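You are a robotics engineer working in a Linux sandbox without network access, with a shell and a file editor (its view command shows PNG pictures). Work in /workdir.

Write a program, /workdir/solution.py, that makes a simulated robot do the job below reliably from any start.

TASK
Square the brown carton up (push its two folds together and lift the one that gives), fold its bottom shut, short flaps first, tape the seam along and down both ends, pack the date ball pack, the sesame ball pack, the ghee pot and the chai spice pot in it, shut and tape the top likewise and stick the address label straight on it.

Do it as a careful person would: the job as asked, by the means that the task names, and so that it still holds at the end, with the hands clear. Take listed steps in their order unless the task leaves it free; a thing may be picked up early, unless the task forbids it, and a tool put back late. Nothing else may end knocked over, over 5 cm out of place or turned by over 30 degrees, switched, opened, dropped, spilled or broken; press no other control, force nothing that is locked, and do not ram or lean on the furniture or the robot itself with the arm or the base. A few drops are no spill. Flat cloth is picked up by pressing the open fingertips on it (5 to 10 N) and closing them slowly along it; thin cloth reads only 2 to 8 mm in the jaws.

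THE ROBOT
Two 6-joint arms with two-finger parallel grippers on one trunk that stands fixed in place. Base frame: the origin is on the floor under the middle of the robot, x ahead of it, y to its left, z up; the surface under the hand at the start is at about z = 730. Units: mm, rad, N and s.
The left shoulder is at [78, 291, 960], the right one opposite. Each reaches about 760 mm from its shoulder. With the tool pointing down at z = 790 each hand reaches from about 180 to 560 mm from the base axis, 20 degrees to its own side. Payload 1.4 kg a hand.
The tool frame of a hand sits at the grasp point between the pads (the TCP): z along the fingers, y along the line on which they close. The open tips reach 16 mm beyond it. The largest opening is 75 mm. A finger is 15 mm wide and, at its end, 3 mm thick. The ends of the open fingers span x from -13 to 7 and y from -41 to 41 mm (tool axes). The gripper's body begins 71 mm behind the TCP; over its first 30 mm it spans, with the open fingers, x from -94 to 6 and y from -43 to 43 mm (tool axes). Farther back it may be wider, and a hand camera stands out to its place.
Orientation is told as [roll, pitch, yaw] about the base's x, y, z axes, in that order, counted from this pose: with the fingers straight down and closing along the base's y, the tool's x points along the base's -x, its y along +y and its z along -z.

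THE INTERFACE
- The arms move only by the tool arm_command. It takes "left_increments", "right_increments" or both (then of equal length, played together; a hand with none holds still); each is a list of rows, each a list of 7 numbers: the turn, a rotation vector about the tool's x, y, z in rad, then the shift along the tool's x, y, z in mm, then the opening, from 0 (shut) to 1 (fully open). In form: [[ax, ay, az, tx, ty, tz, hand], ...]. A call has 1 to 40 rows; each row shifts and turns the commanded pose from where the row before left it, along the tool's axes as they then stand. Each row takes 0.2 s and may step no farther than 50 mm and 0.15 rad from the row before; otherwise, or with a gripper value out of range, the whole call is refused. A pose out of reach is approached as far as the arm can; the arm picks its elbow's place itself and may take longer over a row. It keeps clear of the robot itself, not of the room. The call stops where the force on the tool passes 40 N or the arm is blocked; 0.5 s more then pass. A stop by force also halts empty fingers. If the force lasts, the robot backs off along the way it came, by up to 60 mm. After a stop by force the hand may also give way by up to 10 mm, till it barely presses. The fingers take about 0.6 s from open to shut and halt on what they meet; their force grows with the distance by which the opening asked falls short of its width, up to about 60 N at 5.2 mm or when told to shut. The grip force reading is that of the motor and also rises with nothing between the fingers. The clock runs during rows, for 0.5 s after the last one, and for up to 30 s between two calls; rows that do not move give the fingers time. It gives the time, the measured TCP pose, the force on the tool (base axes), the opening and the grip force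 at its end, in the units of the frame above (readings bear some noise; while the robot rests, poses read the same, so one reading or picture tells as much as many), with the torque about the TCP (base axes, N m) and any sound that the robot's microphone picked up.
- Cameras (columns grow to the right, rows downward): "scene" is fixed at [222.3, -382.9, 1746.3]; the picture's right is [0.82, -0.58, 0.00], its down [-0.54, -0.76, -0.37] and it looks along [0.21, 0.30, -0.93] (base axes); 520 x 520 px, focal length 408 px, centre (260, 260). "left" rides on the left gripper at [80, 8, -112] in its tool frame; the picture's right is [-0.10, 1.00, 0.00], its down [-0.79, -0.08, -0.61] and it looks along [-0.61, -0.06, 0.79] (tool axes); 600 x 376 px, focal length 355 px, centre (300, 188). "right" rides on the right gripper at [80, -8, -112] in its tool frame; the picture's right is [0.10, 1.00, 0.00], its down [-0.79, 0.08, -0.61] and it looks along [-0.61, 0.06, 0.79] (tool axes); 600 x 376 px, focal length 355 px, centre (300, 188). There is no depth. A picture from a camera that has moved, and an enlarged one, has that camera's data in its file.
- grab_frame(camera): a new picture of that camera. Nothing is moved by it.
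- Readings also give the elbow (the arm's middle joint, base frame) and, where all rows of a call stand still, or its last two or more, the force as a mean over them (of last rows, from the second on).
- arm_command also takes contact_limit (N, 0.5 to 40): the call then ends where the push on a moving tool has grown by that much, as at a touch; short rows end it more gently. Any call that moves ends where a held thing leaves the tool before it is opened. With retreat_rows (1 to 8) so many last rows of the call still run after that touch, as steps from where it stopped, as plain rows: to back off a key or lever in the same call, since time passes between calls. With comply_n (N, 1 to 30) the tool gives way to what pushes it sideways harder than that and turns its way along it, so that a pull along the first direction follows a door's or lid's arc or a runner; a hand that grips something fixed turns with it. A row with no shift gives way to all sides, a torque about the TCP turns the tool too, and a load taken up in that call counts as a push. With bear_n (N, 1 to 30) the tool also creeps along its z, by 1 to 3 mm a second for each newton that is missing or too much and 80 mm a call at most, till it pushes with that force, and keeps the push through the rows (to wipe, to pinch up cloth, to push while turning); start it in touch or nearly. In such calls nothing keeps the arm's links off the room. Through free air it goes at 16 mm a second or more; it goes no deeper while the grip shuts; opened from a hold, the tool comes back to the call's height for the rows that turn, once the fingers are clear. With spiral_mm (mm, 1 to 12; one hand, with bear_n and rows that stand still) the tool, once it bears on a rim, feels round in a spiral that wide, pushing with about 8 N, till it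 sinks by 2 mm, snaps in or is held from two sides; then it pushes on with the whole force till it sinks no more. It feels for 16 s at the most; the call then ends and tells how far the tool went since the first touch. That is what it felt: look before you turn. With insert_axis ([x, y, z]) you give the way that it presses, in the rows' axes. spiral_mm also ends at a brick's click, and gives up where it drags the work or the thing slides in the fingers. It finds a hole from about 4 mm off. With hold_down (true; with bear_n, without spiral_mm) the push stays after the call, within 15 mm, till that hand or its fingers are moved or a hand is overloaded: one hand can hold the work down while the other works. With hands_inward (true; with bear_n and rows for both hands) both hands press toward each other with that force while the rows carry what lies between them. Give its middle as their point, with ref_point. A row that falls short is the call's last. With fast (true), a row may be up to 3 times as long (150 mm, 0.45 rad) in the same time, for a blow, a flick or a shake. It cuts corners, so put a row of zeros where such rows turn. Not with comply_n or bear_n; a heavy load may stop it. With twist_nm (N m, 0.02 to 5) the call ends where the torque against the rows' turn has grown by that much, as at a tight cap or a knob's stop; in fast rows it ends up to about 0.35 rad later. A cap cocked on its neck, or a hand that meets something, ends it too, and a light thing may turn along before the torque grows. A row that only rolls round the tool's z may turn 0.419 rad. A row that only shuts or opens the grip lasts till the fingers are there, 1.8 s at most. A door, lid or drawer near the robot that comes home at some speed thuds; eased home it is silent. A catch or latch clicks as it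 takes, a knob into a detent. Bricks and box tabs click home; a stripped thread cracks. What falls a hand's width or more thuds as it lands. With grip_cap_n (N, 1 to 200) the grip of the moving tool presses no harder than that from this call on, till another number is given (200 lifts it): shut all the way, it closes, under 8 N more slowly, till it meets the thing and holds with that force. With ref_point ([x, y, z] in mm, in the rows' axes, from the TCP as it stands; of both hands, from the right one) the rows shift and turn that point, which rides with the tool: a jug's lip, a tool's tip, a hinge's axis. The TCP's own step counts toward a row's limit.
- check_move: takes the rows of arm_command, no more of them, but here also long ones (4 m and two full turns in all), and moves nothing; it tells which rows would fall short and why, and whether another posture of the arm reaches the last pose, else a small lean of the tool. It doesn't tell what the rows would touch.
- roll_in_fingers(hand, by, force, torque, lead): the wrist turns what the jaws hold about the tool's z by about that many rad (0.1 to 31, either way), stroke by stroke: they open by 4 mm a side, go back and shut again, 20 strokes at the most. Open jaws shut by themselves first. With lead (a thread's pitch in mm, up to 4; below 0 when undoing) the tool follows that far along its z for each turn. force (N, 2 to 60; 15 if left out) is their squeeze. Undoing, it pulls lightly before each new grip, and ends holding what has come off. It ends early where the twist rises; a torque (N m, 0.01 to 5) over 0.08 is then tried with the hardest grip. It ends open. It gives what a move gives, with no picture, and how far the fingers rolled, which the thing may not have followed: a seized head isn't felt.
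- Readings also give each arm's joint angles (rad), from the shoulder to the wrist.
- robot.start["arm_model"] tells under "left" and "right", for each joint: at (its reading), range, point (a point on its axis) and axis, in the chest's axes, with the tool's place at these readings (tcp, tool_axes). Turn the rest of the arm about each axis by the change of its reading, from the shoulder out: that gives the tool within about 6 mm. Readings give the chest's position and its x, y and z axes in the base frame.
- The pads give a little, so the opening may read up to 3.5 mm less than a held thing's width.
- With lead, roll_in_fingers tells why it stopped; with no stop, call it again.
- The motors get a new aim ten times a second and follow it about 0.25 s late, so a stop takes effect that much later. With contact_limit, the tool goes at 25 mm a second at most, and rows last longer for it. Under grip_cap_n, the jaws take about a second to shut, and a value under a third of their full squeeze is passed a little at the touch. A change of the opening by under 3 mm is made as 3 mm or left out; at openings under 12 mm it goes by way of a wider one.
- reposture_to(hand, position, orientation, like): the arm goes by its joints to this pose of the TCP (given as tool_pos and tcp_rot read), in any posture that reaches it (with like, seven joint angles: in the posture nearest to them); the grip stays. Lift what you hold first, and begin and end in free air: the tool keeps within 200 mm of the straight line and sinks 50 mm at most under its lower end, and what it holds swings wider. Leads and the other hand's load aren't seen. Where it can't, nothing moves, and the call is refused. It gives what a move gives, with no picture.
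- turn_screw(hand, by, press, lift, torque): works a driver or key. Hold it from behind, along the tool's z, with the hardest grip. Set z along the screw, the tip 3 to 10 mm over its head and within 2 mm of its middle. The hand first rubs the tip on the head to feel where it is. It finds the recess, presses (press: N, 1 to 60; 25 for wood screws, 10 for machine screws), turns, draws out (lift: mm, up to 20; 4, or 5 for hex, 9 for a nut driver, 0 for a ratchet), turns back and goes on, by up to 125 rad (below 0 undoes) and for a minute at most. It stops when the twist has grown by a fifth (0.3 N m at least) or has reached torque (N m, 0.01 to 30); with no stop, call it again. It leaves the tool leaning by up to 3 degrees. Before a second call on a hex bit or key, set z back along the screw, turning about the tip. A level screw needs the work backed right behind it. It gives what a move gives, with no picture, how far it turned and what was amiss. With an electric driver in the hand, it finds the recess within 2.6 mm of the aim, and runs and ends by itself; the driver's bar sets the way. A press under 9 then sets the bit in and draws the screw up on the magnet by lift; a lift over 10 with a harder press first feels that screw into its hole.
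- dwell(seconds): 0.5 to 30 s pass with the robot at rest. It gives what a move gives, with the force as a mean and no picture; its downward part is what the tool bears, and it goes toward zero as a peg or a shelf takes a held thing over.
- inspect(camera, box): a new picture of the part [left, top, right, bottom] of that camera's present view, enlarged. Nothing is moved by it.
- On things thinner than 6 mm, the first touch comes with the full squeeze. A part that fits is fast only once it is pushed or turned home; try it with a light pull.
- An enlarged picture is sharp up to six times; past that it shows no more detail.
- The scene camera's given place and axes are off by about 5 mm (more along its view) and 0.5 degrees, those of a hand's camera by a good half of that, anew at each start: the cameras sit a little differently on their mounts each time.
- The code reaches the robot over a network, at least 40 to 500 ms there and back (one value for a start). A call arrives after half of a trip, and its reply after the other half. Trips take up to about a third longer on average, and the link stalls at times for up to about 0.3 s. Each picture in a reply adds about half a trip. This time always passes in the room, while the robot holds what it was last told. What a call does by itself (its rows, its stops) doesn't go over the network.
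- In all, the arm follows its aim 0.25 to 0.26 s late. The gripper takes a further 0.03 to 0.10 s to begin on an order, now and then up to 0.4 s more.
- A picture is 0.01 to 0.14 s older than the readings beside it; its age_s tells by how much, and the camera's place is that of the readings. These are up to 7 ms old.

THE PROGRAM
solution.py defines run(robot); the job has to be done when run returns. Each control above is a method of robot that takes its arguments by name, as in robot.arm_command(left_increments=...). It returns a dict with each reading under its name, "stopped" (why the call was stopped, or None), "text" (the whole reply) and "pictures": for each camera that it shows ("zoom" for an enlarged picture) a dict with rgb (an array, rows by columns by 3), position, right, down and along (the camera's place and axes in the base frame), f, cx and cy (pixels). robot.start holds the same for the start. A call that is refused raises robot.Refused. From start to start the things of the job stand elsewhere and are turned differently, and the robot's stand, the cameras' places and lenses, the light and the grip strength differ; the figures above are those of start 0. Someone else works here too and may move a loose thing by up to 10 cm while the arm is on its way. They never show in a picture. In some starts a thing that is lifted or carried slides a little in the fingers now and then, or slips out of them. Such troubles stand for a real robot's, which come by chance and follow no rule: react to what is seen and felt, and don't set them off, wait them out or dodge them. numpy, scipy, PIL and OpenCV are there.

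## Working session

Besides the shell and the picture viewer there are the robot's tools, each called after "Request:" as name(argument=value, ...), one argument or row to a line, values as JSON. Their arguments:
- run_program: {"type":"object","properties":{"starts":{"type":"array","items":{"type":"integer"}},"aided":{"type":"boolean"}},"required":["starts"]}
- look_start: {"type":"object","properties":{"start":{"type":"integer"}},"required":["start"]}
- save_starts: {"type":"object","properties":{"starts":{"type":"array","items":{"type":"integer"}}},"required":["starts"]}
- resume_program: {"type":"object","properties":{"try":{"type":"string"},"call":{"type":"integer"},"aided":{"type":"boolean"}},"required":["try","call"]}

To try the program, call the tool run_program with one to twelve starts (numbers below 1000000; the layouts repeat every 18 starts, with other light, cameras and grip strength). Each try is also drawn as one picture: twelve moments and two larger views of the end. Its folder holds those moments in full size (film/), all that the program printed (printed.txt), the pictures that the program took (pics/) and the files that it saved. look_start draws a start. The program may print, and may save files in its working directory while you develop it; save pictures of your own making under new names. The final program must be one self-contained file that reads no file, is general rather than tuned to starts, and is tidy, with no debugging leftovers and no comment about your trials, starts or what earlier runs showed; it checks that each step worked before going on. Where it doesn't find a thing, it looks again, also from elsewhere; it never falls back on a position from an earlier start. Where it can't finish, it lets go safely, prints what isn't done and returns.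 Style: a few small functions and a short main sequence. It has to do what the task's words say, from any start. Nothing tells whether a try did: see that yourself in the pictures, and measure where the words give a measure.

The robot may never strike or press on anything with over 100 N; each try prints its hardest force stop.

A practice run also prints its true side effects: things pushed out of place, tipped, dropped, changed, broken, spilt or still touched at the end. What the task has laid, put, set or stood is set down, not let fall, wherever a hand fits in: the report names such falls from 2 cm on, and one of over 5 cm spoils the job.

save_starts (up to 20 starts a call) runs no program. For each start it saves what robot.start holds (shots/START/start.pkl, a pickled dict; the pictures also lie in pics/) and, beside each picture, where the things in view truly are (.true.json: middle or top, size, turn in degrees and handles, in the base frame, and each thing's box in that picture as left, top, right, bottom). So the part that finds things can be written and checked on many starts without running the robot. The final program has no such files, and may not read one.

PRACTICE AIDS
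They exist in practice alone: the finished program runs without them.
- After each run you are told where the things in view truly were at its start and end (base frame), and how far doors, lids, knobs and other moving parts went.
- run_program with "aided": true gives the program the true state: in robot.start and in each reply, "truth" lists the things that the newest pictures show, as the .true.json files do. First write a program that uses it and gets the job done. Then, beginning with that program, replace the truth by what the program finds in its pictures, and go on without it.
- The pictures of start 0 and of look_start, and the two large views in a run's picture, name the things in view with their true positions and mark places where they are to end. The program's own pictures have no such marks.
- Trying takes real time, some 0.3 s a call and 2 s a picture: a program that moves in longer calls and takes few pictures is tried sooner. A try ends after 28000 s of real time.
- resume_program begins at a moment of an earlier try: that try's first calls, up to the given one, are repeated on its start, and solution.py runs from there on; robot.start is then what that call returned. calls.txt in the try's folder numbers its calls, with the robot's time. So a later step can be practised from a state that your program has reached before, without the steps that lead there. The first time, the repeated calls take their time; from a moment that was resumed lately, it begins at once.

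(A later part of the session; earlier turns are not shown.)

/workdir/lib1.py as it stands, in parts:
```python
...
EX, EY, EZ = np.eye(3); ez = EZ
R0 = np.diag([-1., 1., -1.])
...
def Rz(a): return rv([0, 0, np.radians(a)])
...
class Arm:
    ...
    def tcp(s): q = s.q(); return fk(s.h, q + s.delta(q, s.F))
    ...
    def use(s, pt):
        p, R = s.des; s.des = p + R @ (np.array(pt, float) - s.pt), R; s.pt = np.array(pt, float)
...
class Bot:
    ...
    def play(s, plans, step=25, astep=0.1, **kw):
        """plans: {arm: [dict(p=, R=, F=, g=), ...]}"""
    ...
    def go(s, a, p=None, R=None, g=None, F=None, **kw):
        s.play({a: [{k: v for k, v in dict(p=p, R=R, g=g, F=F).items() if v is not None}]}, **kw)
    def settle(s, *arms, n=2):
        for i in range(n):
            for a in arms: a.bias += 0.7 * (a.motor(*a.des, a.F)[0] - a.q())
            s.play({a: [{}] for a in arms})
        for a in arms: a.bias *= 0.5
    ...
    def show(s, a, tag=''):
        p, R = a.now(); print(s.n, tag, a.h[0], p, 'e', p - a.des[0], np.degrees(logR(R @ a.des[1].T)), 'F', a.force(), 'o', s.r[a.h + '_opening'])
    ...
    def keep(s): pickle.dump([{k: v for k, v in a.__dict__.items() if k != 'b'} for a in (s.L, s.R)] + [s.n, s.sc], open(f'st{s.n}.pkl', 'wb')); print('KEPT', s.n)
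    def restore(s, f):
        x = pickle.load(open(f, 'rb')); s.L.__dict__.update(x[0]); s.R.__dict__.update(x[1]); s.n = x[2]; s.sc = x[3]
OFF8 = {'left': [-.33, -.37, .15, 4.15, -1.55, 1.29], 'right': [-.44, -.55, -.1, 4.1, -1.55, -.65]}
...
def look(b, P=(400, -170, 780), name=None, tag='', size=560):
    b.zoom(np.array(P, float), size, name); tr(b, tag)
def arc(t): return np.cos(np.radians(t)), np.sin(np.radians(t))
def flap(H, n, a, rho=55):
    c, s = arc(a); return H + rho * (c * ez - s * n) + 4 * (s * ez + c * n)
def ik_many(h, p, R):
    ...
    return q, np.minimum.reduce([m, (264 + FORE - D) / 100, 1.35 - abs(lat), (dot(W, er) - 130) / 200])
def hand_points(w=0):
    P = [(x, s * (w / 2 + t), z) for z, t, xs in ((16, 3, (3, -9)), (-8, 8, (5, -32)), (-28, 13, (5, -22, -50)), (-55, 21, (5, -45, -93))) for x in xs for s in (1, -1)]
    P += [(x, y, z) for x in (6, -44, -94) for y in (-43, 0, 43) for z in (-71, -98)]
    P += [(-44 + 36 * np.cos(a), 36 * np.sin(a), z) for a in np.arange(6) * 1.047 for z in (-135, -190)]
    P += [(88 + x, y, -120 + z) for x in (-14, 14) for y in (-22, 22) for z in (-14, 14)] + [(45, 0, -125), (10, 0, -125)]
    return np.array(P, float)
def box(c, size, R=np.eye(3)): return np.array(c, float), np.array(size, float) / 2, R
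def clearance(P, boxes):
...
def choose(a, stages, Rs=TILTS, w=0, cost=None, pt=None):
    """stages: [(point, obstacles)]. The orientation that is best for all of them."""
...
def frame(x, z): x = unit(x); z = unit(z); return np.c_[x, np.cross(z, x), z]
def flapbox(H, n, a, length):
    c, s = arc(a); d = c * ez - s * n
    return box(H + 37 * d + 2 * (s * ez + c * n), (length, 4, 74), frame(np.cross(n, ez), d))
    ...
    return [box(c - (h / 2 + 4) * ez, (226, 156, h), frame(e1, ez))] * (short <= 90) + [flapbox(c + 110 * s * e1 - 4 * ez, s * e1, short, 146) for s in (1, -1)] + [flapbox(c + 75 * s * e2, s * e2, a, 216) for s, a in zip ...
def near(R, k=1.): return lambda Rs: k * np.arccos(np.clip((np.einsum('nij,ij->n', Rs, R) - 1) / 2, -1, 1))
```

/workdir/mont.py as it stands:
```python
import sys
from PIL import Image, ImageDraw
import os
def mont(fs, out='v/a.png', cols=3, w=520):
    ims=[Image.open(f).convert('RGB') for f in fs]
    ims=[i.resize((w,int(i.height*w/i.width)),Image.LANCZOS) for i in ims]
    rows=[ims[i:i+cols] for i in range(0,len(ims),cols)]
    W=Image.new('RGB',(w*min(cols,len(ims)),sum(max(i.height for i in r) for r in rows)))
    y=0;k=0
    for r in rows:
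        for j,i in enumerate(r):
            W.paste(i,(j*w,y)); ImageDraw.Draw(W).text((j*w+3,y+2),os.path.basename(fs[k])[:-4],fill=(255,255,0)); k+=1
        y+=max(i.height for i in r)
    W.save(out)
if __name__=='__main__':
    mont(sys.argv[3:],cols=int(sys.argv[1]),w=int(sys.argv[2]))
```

Request:
resume_program(
  try="023_start8",
  call=56,
  aided=true,
)

```text
start 8: the program ran to its end; ended at 123 s after 21 calls; force stops 0; side effects: none; picture: runs/026_start8/film.png
truly, at the start (base frame, mm): brown carton middle [397.0, -88.0, 732.0], turned -104.0 degrees; date ball pack middle [422.0, 142.0, 761.0], turned -153.0 degrees; brown carton inside top [354.0, -77.0, 808.0], turned -104.0 degrees; sesame ball pack middle [383.0, 217.0, 761.0], turned -153.0 degrees; ghee pot middle [380.0, 322.0, 763.0], turned -153.0 degrees; chai spice pot middle [300.0, 281.0, 761.0], turned -153.0 degrees; address label middle [612.0, 22.0, 805.0], turned -66.0 degrees; order board middle [376.0, 231.0, 736.0], turned -153.0 degrees; brown carton front bottom flap middle [311.0, -66.0, 732.0], turned to 0.0 degrees (shut 90.0, open 0.0); brown carton left bottom flap middle [323.0, -33.0, 738.0], turned to 0.0 degrees (shut 90.0, open 0.0); brown carton left wall middle [405.0, -54.0, 738.0], turned to 2.0 degrees (shut 90.0, open 0.0); brown carton back bottom flap middle [273.0, -211.0, 741.0], turned to 0.0 degrees (shut 90.0, open 0.0); brown carton back wall middle [360.0, -233.0, 741.0], turned to 178.0 degrees (shut 90.0, open 0.0); brown carton left top flap middle [488.0, -75.0, 738.0], turned to 0.0 degrees (shut 90.0, open 0.0); brown carton front top flap middle [483.0, -110.0, 732.0], turned to 0.0 degrees (shut 90.0, open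 0.0); brown carton back top flap middle [446.0, -255.0, 741.0], turned to 0.0 degrees (shut 90.0, open 0.0)
truly, at the end (base frame, mm): brown carton middle [385.0, -186.0, 856.0], turned -42.0 degrees; date ball pack middle [422.0, 142.0, 761.0], turned -153.0 degrees; brown carton inside top [437.0, -129.0, 901.0], turned -42.0 degrees; sesame ball pack middle [383.0, 217.0, 761.0], turned -153.0 degrees; chai spice pot middle [300.0, 281.0, 761.0], turned -153.0 degrees; address label middle [612.0, 22.0, 805.0], turned -66.0 degrees; brown carton front bottom flap middle [385.0, -186.0, 945.0], turned to -0.9 degrees (shut 90.0, open 0.0); brown carton left bottom flap middle [375.0, -83.0, 941.0], turned to 1.5 degrees (shut 90.0, open 0.0); brown carton left wall middle [374.0, -82.0, 856.0], turned to 62.8 degrees (shut 90.0, open 0.0); brown carton back bottom flap middle [528.0, -129.0, 945.0], turned to -0.8 degrees (shut 90.0, open 0.0); brown carton right bottom flap middle [539.0, -232.0, 941.0], turned to 1.2 degrees (shut 90.0, open 0.0); brown carton left top flap middle [375.0, -83.0, 772.0], turned to 1.3 degrees (shut 90.0, open 0.0); brown carton front top flap middle [385.0, -186.0, 768.0], turned to -1.1 degrees (shut 90.0, open 0.0); brown carton back wall middle [528.0, -130.0, 856.0], turned to 117.2 degrees (shut 90.0, open 0.0); brown carton right wall middle [539.0, -233.0, 856.0], turned to 62.8 degrees (shut 90.0, open 0.0); brown carton back top flap middle [528.0, -130.0, 768.0], turned to 1.3 degrees (shut 90.0, open 0.0)
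truly, parts that move: brown carton front bottom flap turns from 90 (shut) to 0 (open) degrees: 0 at the start, -1 to 0.1 on the way, -0.9 at the end; brown carton left bottom flap turns from 90 (shut) to 0 (open) degrees: 0 at the start, 0 to 6.3 on the way, 1.5 at the end; brown carton left wall turns from 90 (shut) to 0 (open) degrees: 2 at the start, 2 to 79.6 on the way, 62.8 at the end; brown carton back bottom flap turns from 90 (shut) to 0 (open) degrees: 0 at the start, -0.8 to 0 on the way, -0.8 at the end; brown carton back wall turns from 90 (shut) to 0 (open) degrees: 178 at the start, 100.4 to 178 on the way, 117.2 at the end; brown carton left top flap turns from 90 (shut) to 0 (open) degrees: 0 at the start, 0 to 1.3 on the way, 1.3 at the end; brown carton front top flap turns from 90 (shut) to 0 (open) degrees: 0 at the start, -1.1 to 0.5 on the way, -1.1 at the end; brown carton back top flap turns from 90 (shut) to 0 (open) degrees: 0 at the start, -0.8 to 1.3 on the way, 1.3 at the end
  T  C[291, -103, 873] y-99 t91 bB0 bT-1 bW100 fB0 lB0 lT1 lW80 rB-0 rT-0 rW80
59  l [369.8 -21.4 889.9] e [-3.9 -2.9 -2.1] [-0.5  0.7 -0.7] F [-0.4 -2.9  0.3] o 0.0
59  r [ 326.9 -238.   892. ] e [ 0.6  3.5 -0. ] [0.7 0.4 0.5] F [0.7 2.9 0.4] o 0.0
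  T  C[290, -101, 866] y-99 t90 bB0 bT-1 bW100 fB0 lB0 lT1 lW80 rB-0 rT-0 rW80
  T  C[290, -102, 856] y-99 t90 bB0 bW100 fB0 fT0 lB0 lT1 lW80 rB-0 rT-0 rW80
KEPT 63
[ 362.5 -127.   905. ]
   choose l m 0.77 c 1.3 tilt 56 az -70 yaw 9
   choose r m 0.50 c 1.2 tilt 49 az 53 yaw -32
67  l [387.7 -23.3 958. ] e [ 4.5  6.3 -0.2] [ 0.6 -0.3  1.3] F [-0.2 -2.2 -0.8] o 0.0
67  r [ 342.2 -228.3  956. ] e [ 0.4 -3.8 -2.2] [-0.7  0.7 -0.5] F [ 1.4  2.  -0.4] o 0.0
  T 15 C[304, -99, 856] y-92 t90 bB0 bW106 fB0 fT0 lB6 lT1 lW74 rB5 rT-0 rW74
69  l [381.4 -50.4 947.8] e [3.6 4.3 2.1] [ 0.4 -0.4  0.9] F [ 0.  -2.  -0.7] o 0.0
69  r [ 347.9 -203.   945.8] e [ 0.7 -3.7  0.1] [-0.4 -0.1 -0.3] F [ 2.2  3.2 -2.1] o 0.0
  T 45 C[317, -100, 856] y-67 t90 bB-1 bW137 fB-1 fT0 lB4 lT1 lW43 rB3 rT-0 rW43
71  l [374.9 -73.  911.6] e [0.9 0.2 3.6] [-0.  -0.3 -0. ] F [ 0.2 -0.8 -0.3] o 0.0
71  r [ 350.8 -182.1  909.2] e [-0.3 -1.3  1.2] [ 0. -0. -0.] F [ 1.8  2.3 -1.6] o 0.0
  T 90 C[375, -184, 856] y-42 t90 bB-1 bT-0 bW118 fB-1 fT0 lB2 lT1 lW62 rB1 rW62
73  l [377.3 -64.9 874.5] e [ 0.6 -4.7  6.6] [-0.8 -0.2 -0.3] F [-0.   1.4  0.2] o 0.0
73  r [ 346.9 -191.1  872.6] e [-1.4  2.7  4.6] [ 1.6 -0.3  0.6] F [ 2.2  1.7 -3.2] o 0.0
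  T 135 C[385, -186, 856] y-42 t90 bB-1 bT1 bW117 fB-1 fT-1 lB2 lT1 lW63 rB1 rW63
  T  C[385, -186, 856] y-42 t90 bB-1 bT1 bW117 fB-1 fT-1 lB2 lT1 lW63 rB1 rW63
KEPT 77
```

```bash
cd /workdir
python3 - <<'E'
s=open('lib1.py').read()
i=s.index('def hand_points'); j=s.index('def box(')
s=s[:i]+'''def hand_points(w=0):
    P = [(x, s * (w / 2 + t), z) for z, t, back in ((16, 3, -9), (4, 5.5, -21), (-8, 8, -32), (-28, 13, -50), (-45, 18, -70), (-57, 21, -93)) for x in np.linspace(4, back, 2 - back // 30) for s in (1, -1)]
    P += [(x, y, z) for x in np.linspace(6, -94, 5) for y in (-43, -15, 15, 43) for z in (-71, -98) if abs(y) > 20 or x in (6, -94)]
    P += [(-44 + 36 * np.cos(a), 36 * np.sin(a), z) for a in np.arange(7) * .9 for z in (-120, -150, -185)]
    P += [(88 + x, y, -120 + z) for x in (-14, 14) for y in (-22, 22) for z in (-14, 14)] + [(x, 0, -125) for x in (10, 35, 60)]
    return np.array(P, float)
'''+s[j:]
i=s.index('def flapbox'); j=s.index('def near(')
s=s[:i]+'''def flapbox(H, n, a, length, up=EZ):
    c, s = arc(a); d = c * up - s * n
    return box(H + 37 * d + 2 * (s * up + c * n), (length, 4, 74), frame(np.cross(n, up), d))
def carton(c, e1, short=(0, 0), long=(0, 0), up=EZ, h=175):
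    """c: middle of the long hinges' level."""
    e2 = np.cross(up, e1); F = frame(e1, up); m = c - h / 2 * up
    return ([box(m + 112 * s * e1 - 4 * up, (4, 156, h), F) for s in (1, -1)] + [box(m + 77 * s * e2, (226, 4, h), F) for s in (1, -1)]
            + [flapbox(c + 110 * s * e1 - 4 * up, s * e1, a, 146, up) for s, a in zip((1, -1), short)] + [flapbox(c + 75 * s * e2, s * e2, a, 216, up) for s, a in zip((1, -1), long)])
TABLE = box([500, 0, 630], [900, 2000, 200])
def handbox(a):
    p, R = a.tcp(); return [box(p + R @ [-44, 0, -130], (110, 96, 130), R), box(p + R @ [-20, 0, -25], (55, 90, 82), R), box(p + R @ [50, 0, -122], (105, 44, 30), R)]
'''+s[j:]
s=s.replace('''def flap(H, n, a, rho=55):
    c, s = arc(a); return H + rho * (c * ez - s * n) + 4 * (s * ez + c * n)''','''def flap(H, n, a, rho=55, up=EZ, t=7):
    c, s = arc(a); return H + rho * (c * up - s * n) + t * (s * up + c * n)''')
open('lib1.py','w').write(s)
E
cat > t.py <<'E'
exec(open('lib1.py').read())
class A: pass
l=A();l.h='left';r=A();r.h='right';l.pt=r.pt=np.array([-3,0,16.])
for cx,cy in ((340,-115),(330,-250),(450,-200)):
  e1=Rz(85)@EX; up=Rz(175)@EX; c=np.array([cx,cy,809.])
  G=[TABLE,box([cx,cy+380,757],(400,400,54))]
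  for a,s in ((l,1),(r,-1)):
    for amax,rho,dz in ((100,45,0),(100,45,-30),(120,45,-30),(135,45,-30)):
      print(cx,cy,amax,rho,dz,end='')
      choose(a,[(flap(c+110*s*e1-4*up+dz*ez,s*e1,t,rho,up),G+carton(c,e1,(t*(s>0),t*(s<0)),up=up)) for t in (0,amax/2,amax)])
E
python3 t.py
```

```text
340 -115 100 45 0   choose l m 0.26 c 1.2 tilt 63 az 21 yaw 161
340 -115 100 45 -30   choose l m 0.40 c 1.1 tilt 63 az -10 yaw -110
340 -115 120 45 -30   choose l m 0.40 c 1.0 tilt 63 az -10 yaw -110
340 -115 135 45 -30   choose l m 0.40 c 1.0 tilt 63 az -10 yaw -110
340 -115 100 45 0   choose r m 0.20 c 0.8 tilt 63 az -31 yaw -179
340 -115 100 45 -30   choose r m 0.26 c 0.7 tilt 56 az -23 yaw 104
340 -115 120 45 -30   choose r m 0.27 c 1.0 tilt 63 az -21 yaw 72
340 -115 135 45 -30   choose r m 0.25 c 0.8 tilt 63 az -31 yaw 66
330 -250 100 45 0   choose l m 0.29 c 0.8 tilt 70 az -18 yaw -125
330 -250 100 45 -30   choose l m 0.48 c 1.0 tilt 63 az -21 yaw -108
330 -250 120 45 -30   choose l m 0.35 c 1.0 tilt 63 az -10 yaw -102
330 -250 135 45 -30   choose l m 0.35 c 1.0 tilt 63 az -10 yaw -102
330 -250 100 45 0   choose r m 0.35 c 1.4 tilt 56 az 46 yaw -110
330 -250 100 45 -30   choose r m 0.40 c 1.2 tilt 56 az 70 yaw -166
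330 -250 120 45 -30   choose r m 0.25 c 0.6 tilt 63 az 51 yaw -49
330 -250 135 45 -30   choose r m 0.38 c 0.2 tilt 56 az -70 yaw 26
450 -200 100 45 0   choose l m 0.30 c 0.6 tilt 70 az 0 yaw -109
450 -200 100 45 -30   choose l m 0.44 c 1.7 tilt 70 az -9 yaw -101
450 -200 120 45 -30   choose l m 0.45 c 1.7 tilt 70 az -9 yaw -101
450 -200 135 45 -30   choose l m 0.45 c 1.7 tilt 70 az -9 yaw -101
450 -200 100 45 0   choose r m 0.24 c 1.0 tilt 56 az 35 yaw -89
450 -200 100 45 -30   choose r m 0.24 c 1.0 tilt 56 az 35 yaw -89
450 -200 120 45 -30   choose r m 0.26 c 0.6 tilt 56 az -23 yaw 91
450 -200 135 45 -30   choose r m 0.37 c 0.8 tilt 63 az -31 yaw 66
```

```bash
cd /workdir; cat > exp.py <<'E'
def run(robot):
    b = Bot(robot, OFF8); b.restore('/workdir/runs/022_start8/st37.pkl'); l, r = b.L, b.R
    e1 = Rz(78) @ EX; up = Rz(168) @ EX; m = np.array([387, -124.5, 809.]); c = m + 50.5 * up
    l.use([-3, 0, 16]); r.use([-3, 0, 16])
    top = m - 20 * e1 + 79 * ez
    b.go(r, top + 25 * ez, Rz(-12) @ R0, 1); b.settle(r); b.go(r, top + 2 * ez, step=4); b.go(r, top, F=-12 * ez, step=3); b.show(r); look(b)
    G = [TABLE, box([376, 231, 757], (170, 270, 54), Rz(-153))] + handbox(r)
    P = lambda t: flap(c + 110 * e1 - 4 * up - 25 * ez, e1, t, 48, up)
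    R = choose(l, [(P(t), G + carton(c, e1, (t, 0), up=up)) for t in (0, 45, 90, 135)])
    b.go(l, P(0) + 25 * e1 + 60 * up + 100 * ez, R, 0); b.go(l, P(0) + 25 * e1); b.settle(l); b.show(l); b.keep()
    for A in ((-10, 0, 15), (30,), (45, 60), (75, 90), (105, 120), (135,), (120, 105, 90), (75, 60, 45, 30)):
        b.play({l: [dict(p=P(t)) for t in A]}, step=6); b.show(l); look(b, tag=A[-1], name=f'f{len(A)}_{A[-1]}')
    b.keep()
E
cat lib1.py exp.py > solution.py
```

```text
(no output)
```

Request:
resume_program(
  try="022_start8",
  call=37,
  aided=true,
)

```text
start 8: the program ran to its end; ended at 96 s after 26 calls; force stops 0; side effects: post carton back is still touched; picture: runs/027_start8/film.png
truly, at the start (base frame, mm): brown carton middle [397.0, -88.0, 732.0], turned -104.0 degrees; date ball pack middle [422.0, 142.0, 761.0], turned -153.0 degrees; brown carton inside top [354.0, -77.0, 808.0], turned -104.0 degrees; sesame ball pack middle [383.0, 217.0, 761.0], turned -153.0 degrees; ghee pot middle [380.0, 322.0, 763.0], turned -153.0 degrees; chai spice pot middle [300.0, 281.0, 761.0], turned -153.0 degrees; address label middle [612.0, 22.0, 805.0], turned -66.0 degrees; order board middle [376.0, 231.0, 736.0], turned -153.0 degrees; brown carton front bottom flap middle [311.0, -66.0, 732.0], turned to 0.0 degrees (shut 90.0, open 0.0); brown carton left bottom flap middle [323.0, -33.0, 738.0], turned to 0.0 degrees (shut 90.0, open 0.0); brown carton left wall middle [405.0, -54.0, 738.0], turned to 2.0 degrees (shut 90.0, open 0.0); brown carton back bottom flap middle [273.0, -211.0, 741.0], turned to 0.0 degrees (shut 90.0, open 0.0); brown carton back wall middle [360.0, -233.0, 741.0], turned to 178.0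 degrees (shut 90.0, open 0.0); brown carton left top flap middle [488.0, -75.0, 738.0], turned to 0.0 degrees (shut 90.0, open 0.0); brown carton front top flap middle [483.0, -110.0, 732.0], turned to 0.0 degrees (shut 90.0, open 0.0); brown carton back top flap middle [446.0, -255.0, 741.0], turned to 0.0 degrees (shut 90.0, open 0.0)
truly, at the end (base frame, mm): brown carton middle [387.0, -124.0, 732.0], turned -102.0 degrees; date ball pack middle [422.0, 142.0, 761.0], turned -153.0 degrees; sesame ball pack middle [383.0, 217.0, 761.0], turned -153.0 degrees; ghee pot middle [380.0, 322.0, 763.0], turned -153.0 degrees; chai spice pot middle [300.0, 281.0, 761.0], turned -153.0 degrees; address label middle [612.0, 22.0, 805.0], turned -66.0 degrees; brown carton back wall middle [387.0, -127.0, 885.0], turned to 91.3 degrees (shut 90.0, open 0.0); brown carton back top flap middle [474.0, -145.0, 886.0], turned to -0.8 degrees (shut 90.0, open 0.0); brown carton left bottom flap middle [327.0, 2.0, 809.0], turned to 0.0 degrees (shut 90.0, open 0.0); brown carton back bottom flap middle [300.0, -108.0, 885.0], turned to 0.0 degrees (shut 90.0, open 0.0); brown carton right wall middle [364.0, -235.0, 809.0], turned to 88.8 degrees (shut 90.0, open 0.0); brown carton right top flap middle [447.0, -252.0, 808.0], turned to -0.0 degrees (shut 90.0, open 0.0); brown carton left wall middle [410.0, -16.0, 809.0], turned to 88.7 degrees (shut 90.0, open 0.0); brown carton right bottom flap middle [281.0, -217.0, 808.0], turned to -0.0 degrees (shut 90.0, open 0.0); brown carton left top flap middle [493.0, -34.0, 809.0], turned to 1.3 degrees (shut 90.0, open 0.0); brown carton front bottom flap middle [300.0, -105.0, 732.0], turned to 0.1 degrees (shut 90.0, open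 0.0)
truly, parts that move: brown carton front bottom flap turns from 90 (shut) to 0 (open) degrees: 0 at the start, 0 to 0.1 on the way, 0.1 at the end; brown carton left bottom flap turns from 90 (shut) to 0 (open) degrees: 0 at the start, 0 to 0 on the way, 0 at the end; brown carton left wall turns from 90 (shut) to 0 (open) degrees: 2 at the start, 2 to 89.1 on the way, 88.7 at the end; brown carton back bottom flap turns from 90 (shut) to 0 (open) degrees: 0 at the start, 0 to 0 on the way, 0 at the end; brown carton back wall turns from 90 (shut) to 0 (open) degrees: 178 at the start, 90.9 to 178 on the way, 91.3 at the end; brown carton left top flap turns from 90 (shut) to 0 (open) degrees: 0 at the start, 0 to 1.3 on the way, 1.3 at the end; brown carton front top flap turns from 90 (shut) to 0 (open) degrees: 0 at the start, 0 to 0 on the way, 0 at the end; brown carton back top flap turns from 90 (shut) to 0 (open) degrees: 0 at the start, -0.8 to 0 on the way, -0.8 at the end
 42.2 866.2] e [ 0.5  0.8 -0.8] [ 0.1 -0.   0.1] F [-1.6  0.5 -0.1] o 0.0
KEPT 47
  !! 48 left hand out of reach, approached as far as the arm can: row 1 (row 1: the arm would meet the robot's body; short by 5.0 mm and 0.0 rad)
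48  l [275.6  42.2 866.2] e [0. 0. 0.] [0. 0. 0.] F [-0.2 -0.   0.1] o 0.0
  T 15 C[387, -124, 732] y-102 t0 bB0 bT-1 bW91 fB0 lB0 lT1 lW89 rB-0 rT-0 rW89
  !! 50 left hand out of reach, approached as far as the arm can: row 1 (row 1: the arm would meet the robot's body; short by 6.0 mm and 0.0 rad)
50  l [275.6  42.2 866.2] e [0. 0. 0.] [0. 0. 0.] F [-0.2 -0.   0.1] o 0.0
  T 30 C[387, -124, 732] y-102 t0 bB0 bT-1 bW91 fB0 lB0 lT1 lW89 rB-0 rT-0 rW89
  !! 52 left hand out of reach, approached as far as the arm can: row 1 (row 1: the arm would meet the robot's body; short by 6.0 mm and 0.0 rad)
52  l [275.6  42.2 866.2] e [0. 0. 0.] [0. 0. 0.] F [-0.2 -0.   0.1] o 0.0
  T 60 C[387, -124, 732] y-102 t0 bB0 bT-1 bW91 fB0 lB0 lT1 lW89 rB-0 rT-0 rW89
  !! 54 left hand out of reach, approached as far as the arm can: row 1 (row 1: the arm would meet the robot's body; short by 6.0 mm and 0.0 rad)
54  l [275.6  42.2 866.2] e [0. 0. 0.] [0. 0. 0.] F [ 0.  -0.1  0.1] o 0.0
  T 90 C[387, -124, 732] y-102 t0 bB0 bT-1 bW91 fB0 lB0 lT1 lW89 rB-0 rT-0 rW89
  !! 56 left hand out of reach, approached as far as the arm can: row 1 (row 1: the arm would meet the robot's body; short by 5.0 mm and 0.0 rad)
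56  l [275.8  42.  865.3] e [0. 0. 0.] [0. 0. 0.] F [ 0.  -0.   0.1] o 0.0
  T 120 C[387, -124, 732] y-102 t0 bB0 bT-1 bW91 fB0 lB0 lT1 lW89 rB-0 rT-0 rW89
  !! 58 left hand out of reach, approached as far as the arm can: row 1 (row 1: the arm would meet the robot's body; short by 6.0 mm and 0.0 rad)
58  l [275.8  42.  865.3] e [0. 0. 0.] [0. 0. 0.] F [ 0.  -0.   0.1] o 0.0
  T 135 C[387, -124, 732] y-102 t0 bB0 bT-1 bW91 fB0 lB0 lT1 lW89 rB-0 rT-0 rW89
  !! 60 left hand out of reach, approached as far as the arm can: row 1 (row 1: the arm would meet the robot's body; short by 6.0 mm and 0.0 rad)
60  l [275.8  42.  865.3] e [0. 0. 0.] [0. 0. 0.] F [ 0.  -0.   0.1] o 0.0
  T 90 C[387, -124, 732] y-102 t0 bB0 bT-1 bW91 fB0 lB0 lT1 lW89 rB-0 rT-0 rW89
  !! 62 left hand out of reach, approached as far as the arm can: row 1 (row 1: the arm would meet the robot's body; short by 6.0 mm and 0.0 rad)
62  l [275.8  42.  865.3] e [0. 0. 0.] [0. 0. 0.] F [ 0.2 -0.1  0.1] o 0.0
  T 30 C[387, -124, 732] y-102 t0 bB0 bT-1 bW91 fB0 lB0 lT1 lW89 rB-0 rT-0 rW89
KEPT 63
```

```bash
cd /workdir; head -12 runs/027_start8/printed.txt | cut -c1-220; ls runs/027_start8/film | head -20; python3 mont.py 2 800 runs/027_start8/film/$(ls runs/027_start8/film | tail -1) shots/3/pics/000_scene.png
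```

```text
42  r [ 383.  -144.5  890. ] e [ 0.2 -0.4  2. ] [ 0.3 -0.2 -0. ] F [  1.1   0.1 -13.5] o 74.9
  T  C[387, -124, 732] y-102 t0 bB0 bT-1 bW91 fB0 lB0 lT1 lW89 rB-0 rT-0 rW89
   choose l m 0.30 c 1.2 tilt 70 az -9 yaw -101
  !! 45 left hand out of reach, approached as far as the arm can: row 2 (row 2: the arm would meet the robot's body; short by 23.0 mm and 0.0 rad)
47  l [275.6  42.2 866.2] e [ 0.5  0.8 -0.8] [ 0.1 -0.   0.1] F [-1.6  0.5 -0.1] o 0.0
KEPT 47
  !! 48 left hand out of reach, approached as far as the arm can: row 1 (row 1: the arm would meet the robot's body; short by 5.0 mm and 0.0 rad)
48  l [275.6  42.2 866.2] e [0. 0. 0.] [0. 0. 0.] F [-0.2 -0.   0.1] o 0.0
  T 15 C[387, -124, 732] y-102 t0 bB0 bT-1 bW91 fB0 lB0 lT1 lW89 rB-0 rT-0 rW89
  !! 50 left hand out of reach, approached as far as the arm can: row 1 (row 1: the arm would meet the robot's body; short by 6.0 mm and 0.0 rad)
50  l [275.6  42.2 866.2] e [0. 0. 0.] [0. 0. 0.] F [-0.2 -0.   0.1] o 0.0
  T 30 C[387, -124, 732] y-102 t0 bB0 bT-1 bW91 fB0 lB0 lT1 lW89 rB-0 rT-0 rW89
00_69s.png
01_69s.png
02_74s.png
03_74s.png
04_83s.png
05_83s.png
06_88s.png
07_88s.png
08_93s.png
09_93s.png
10_96s.png
11_96s.png
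```

View /workdir/v/a.png

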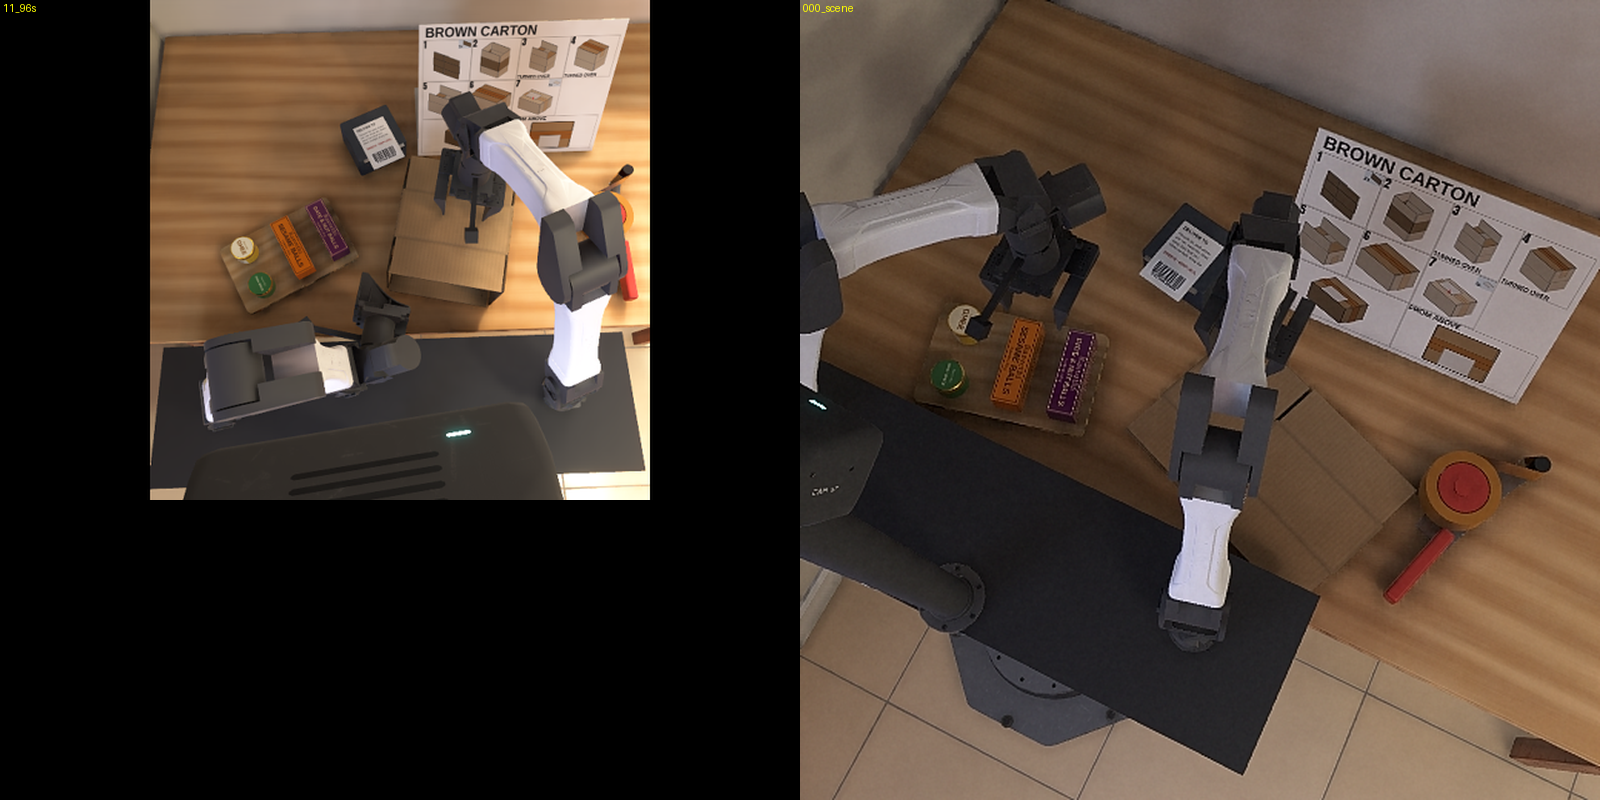

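```bash
cd /workdir && ls && wc -l lib1.py exp.py
```

```text
D.npy
cal1.py
cal2.py
exp.py
kin.py
lay.py
lib0.py
lib1.py
mont.py
obs8.pkl
pics
rect.py
runs
shots
solution.py
start0
t.py
v
  224 lib1.py
   13 exp.py
  237 total
```

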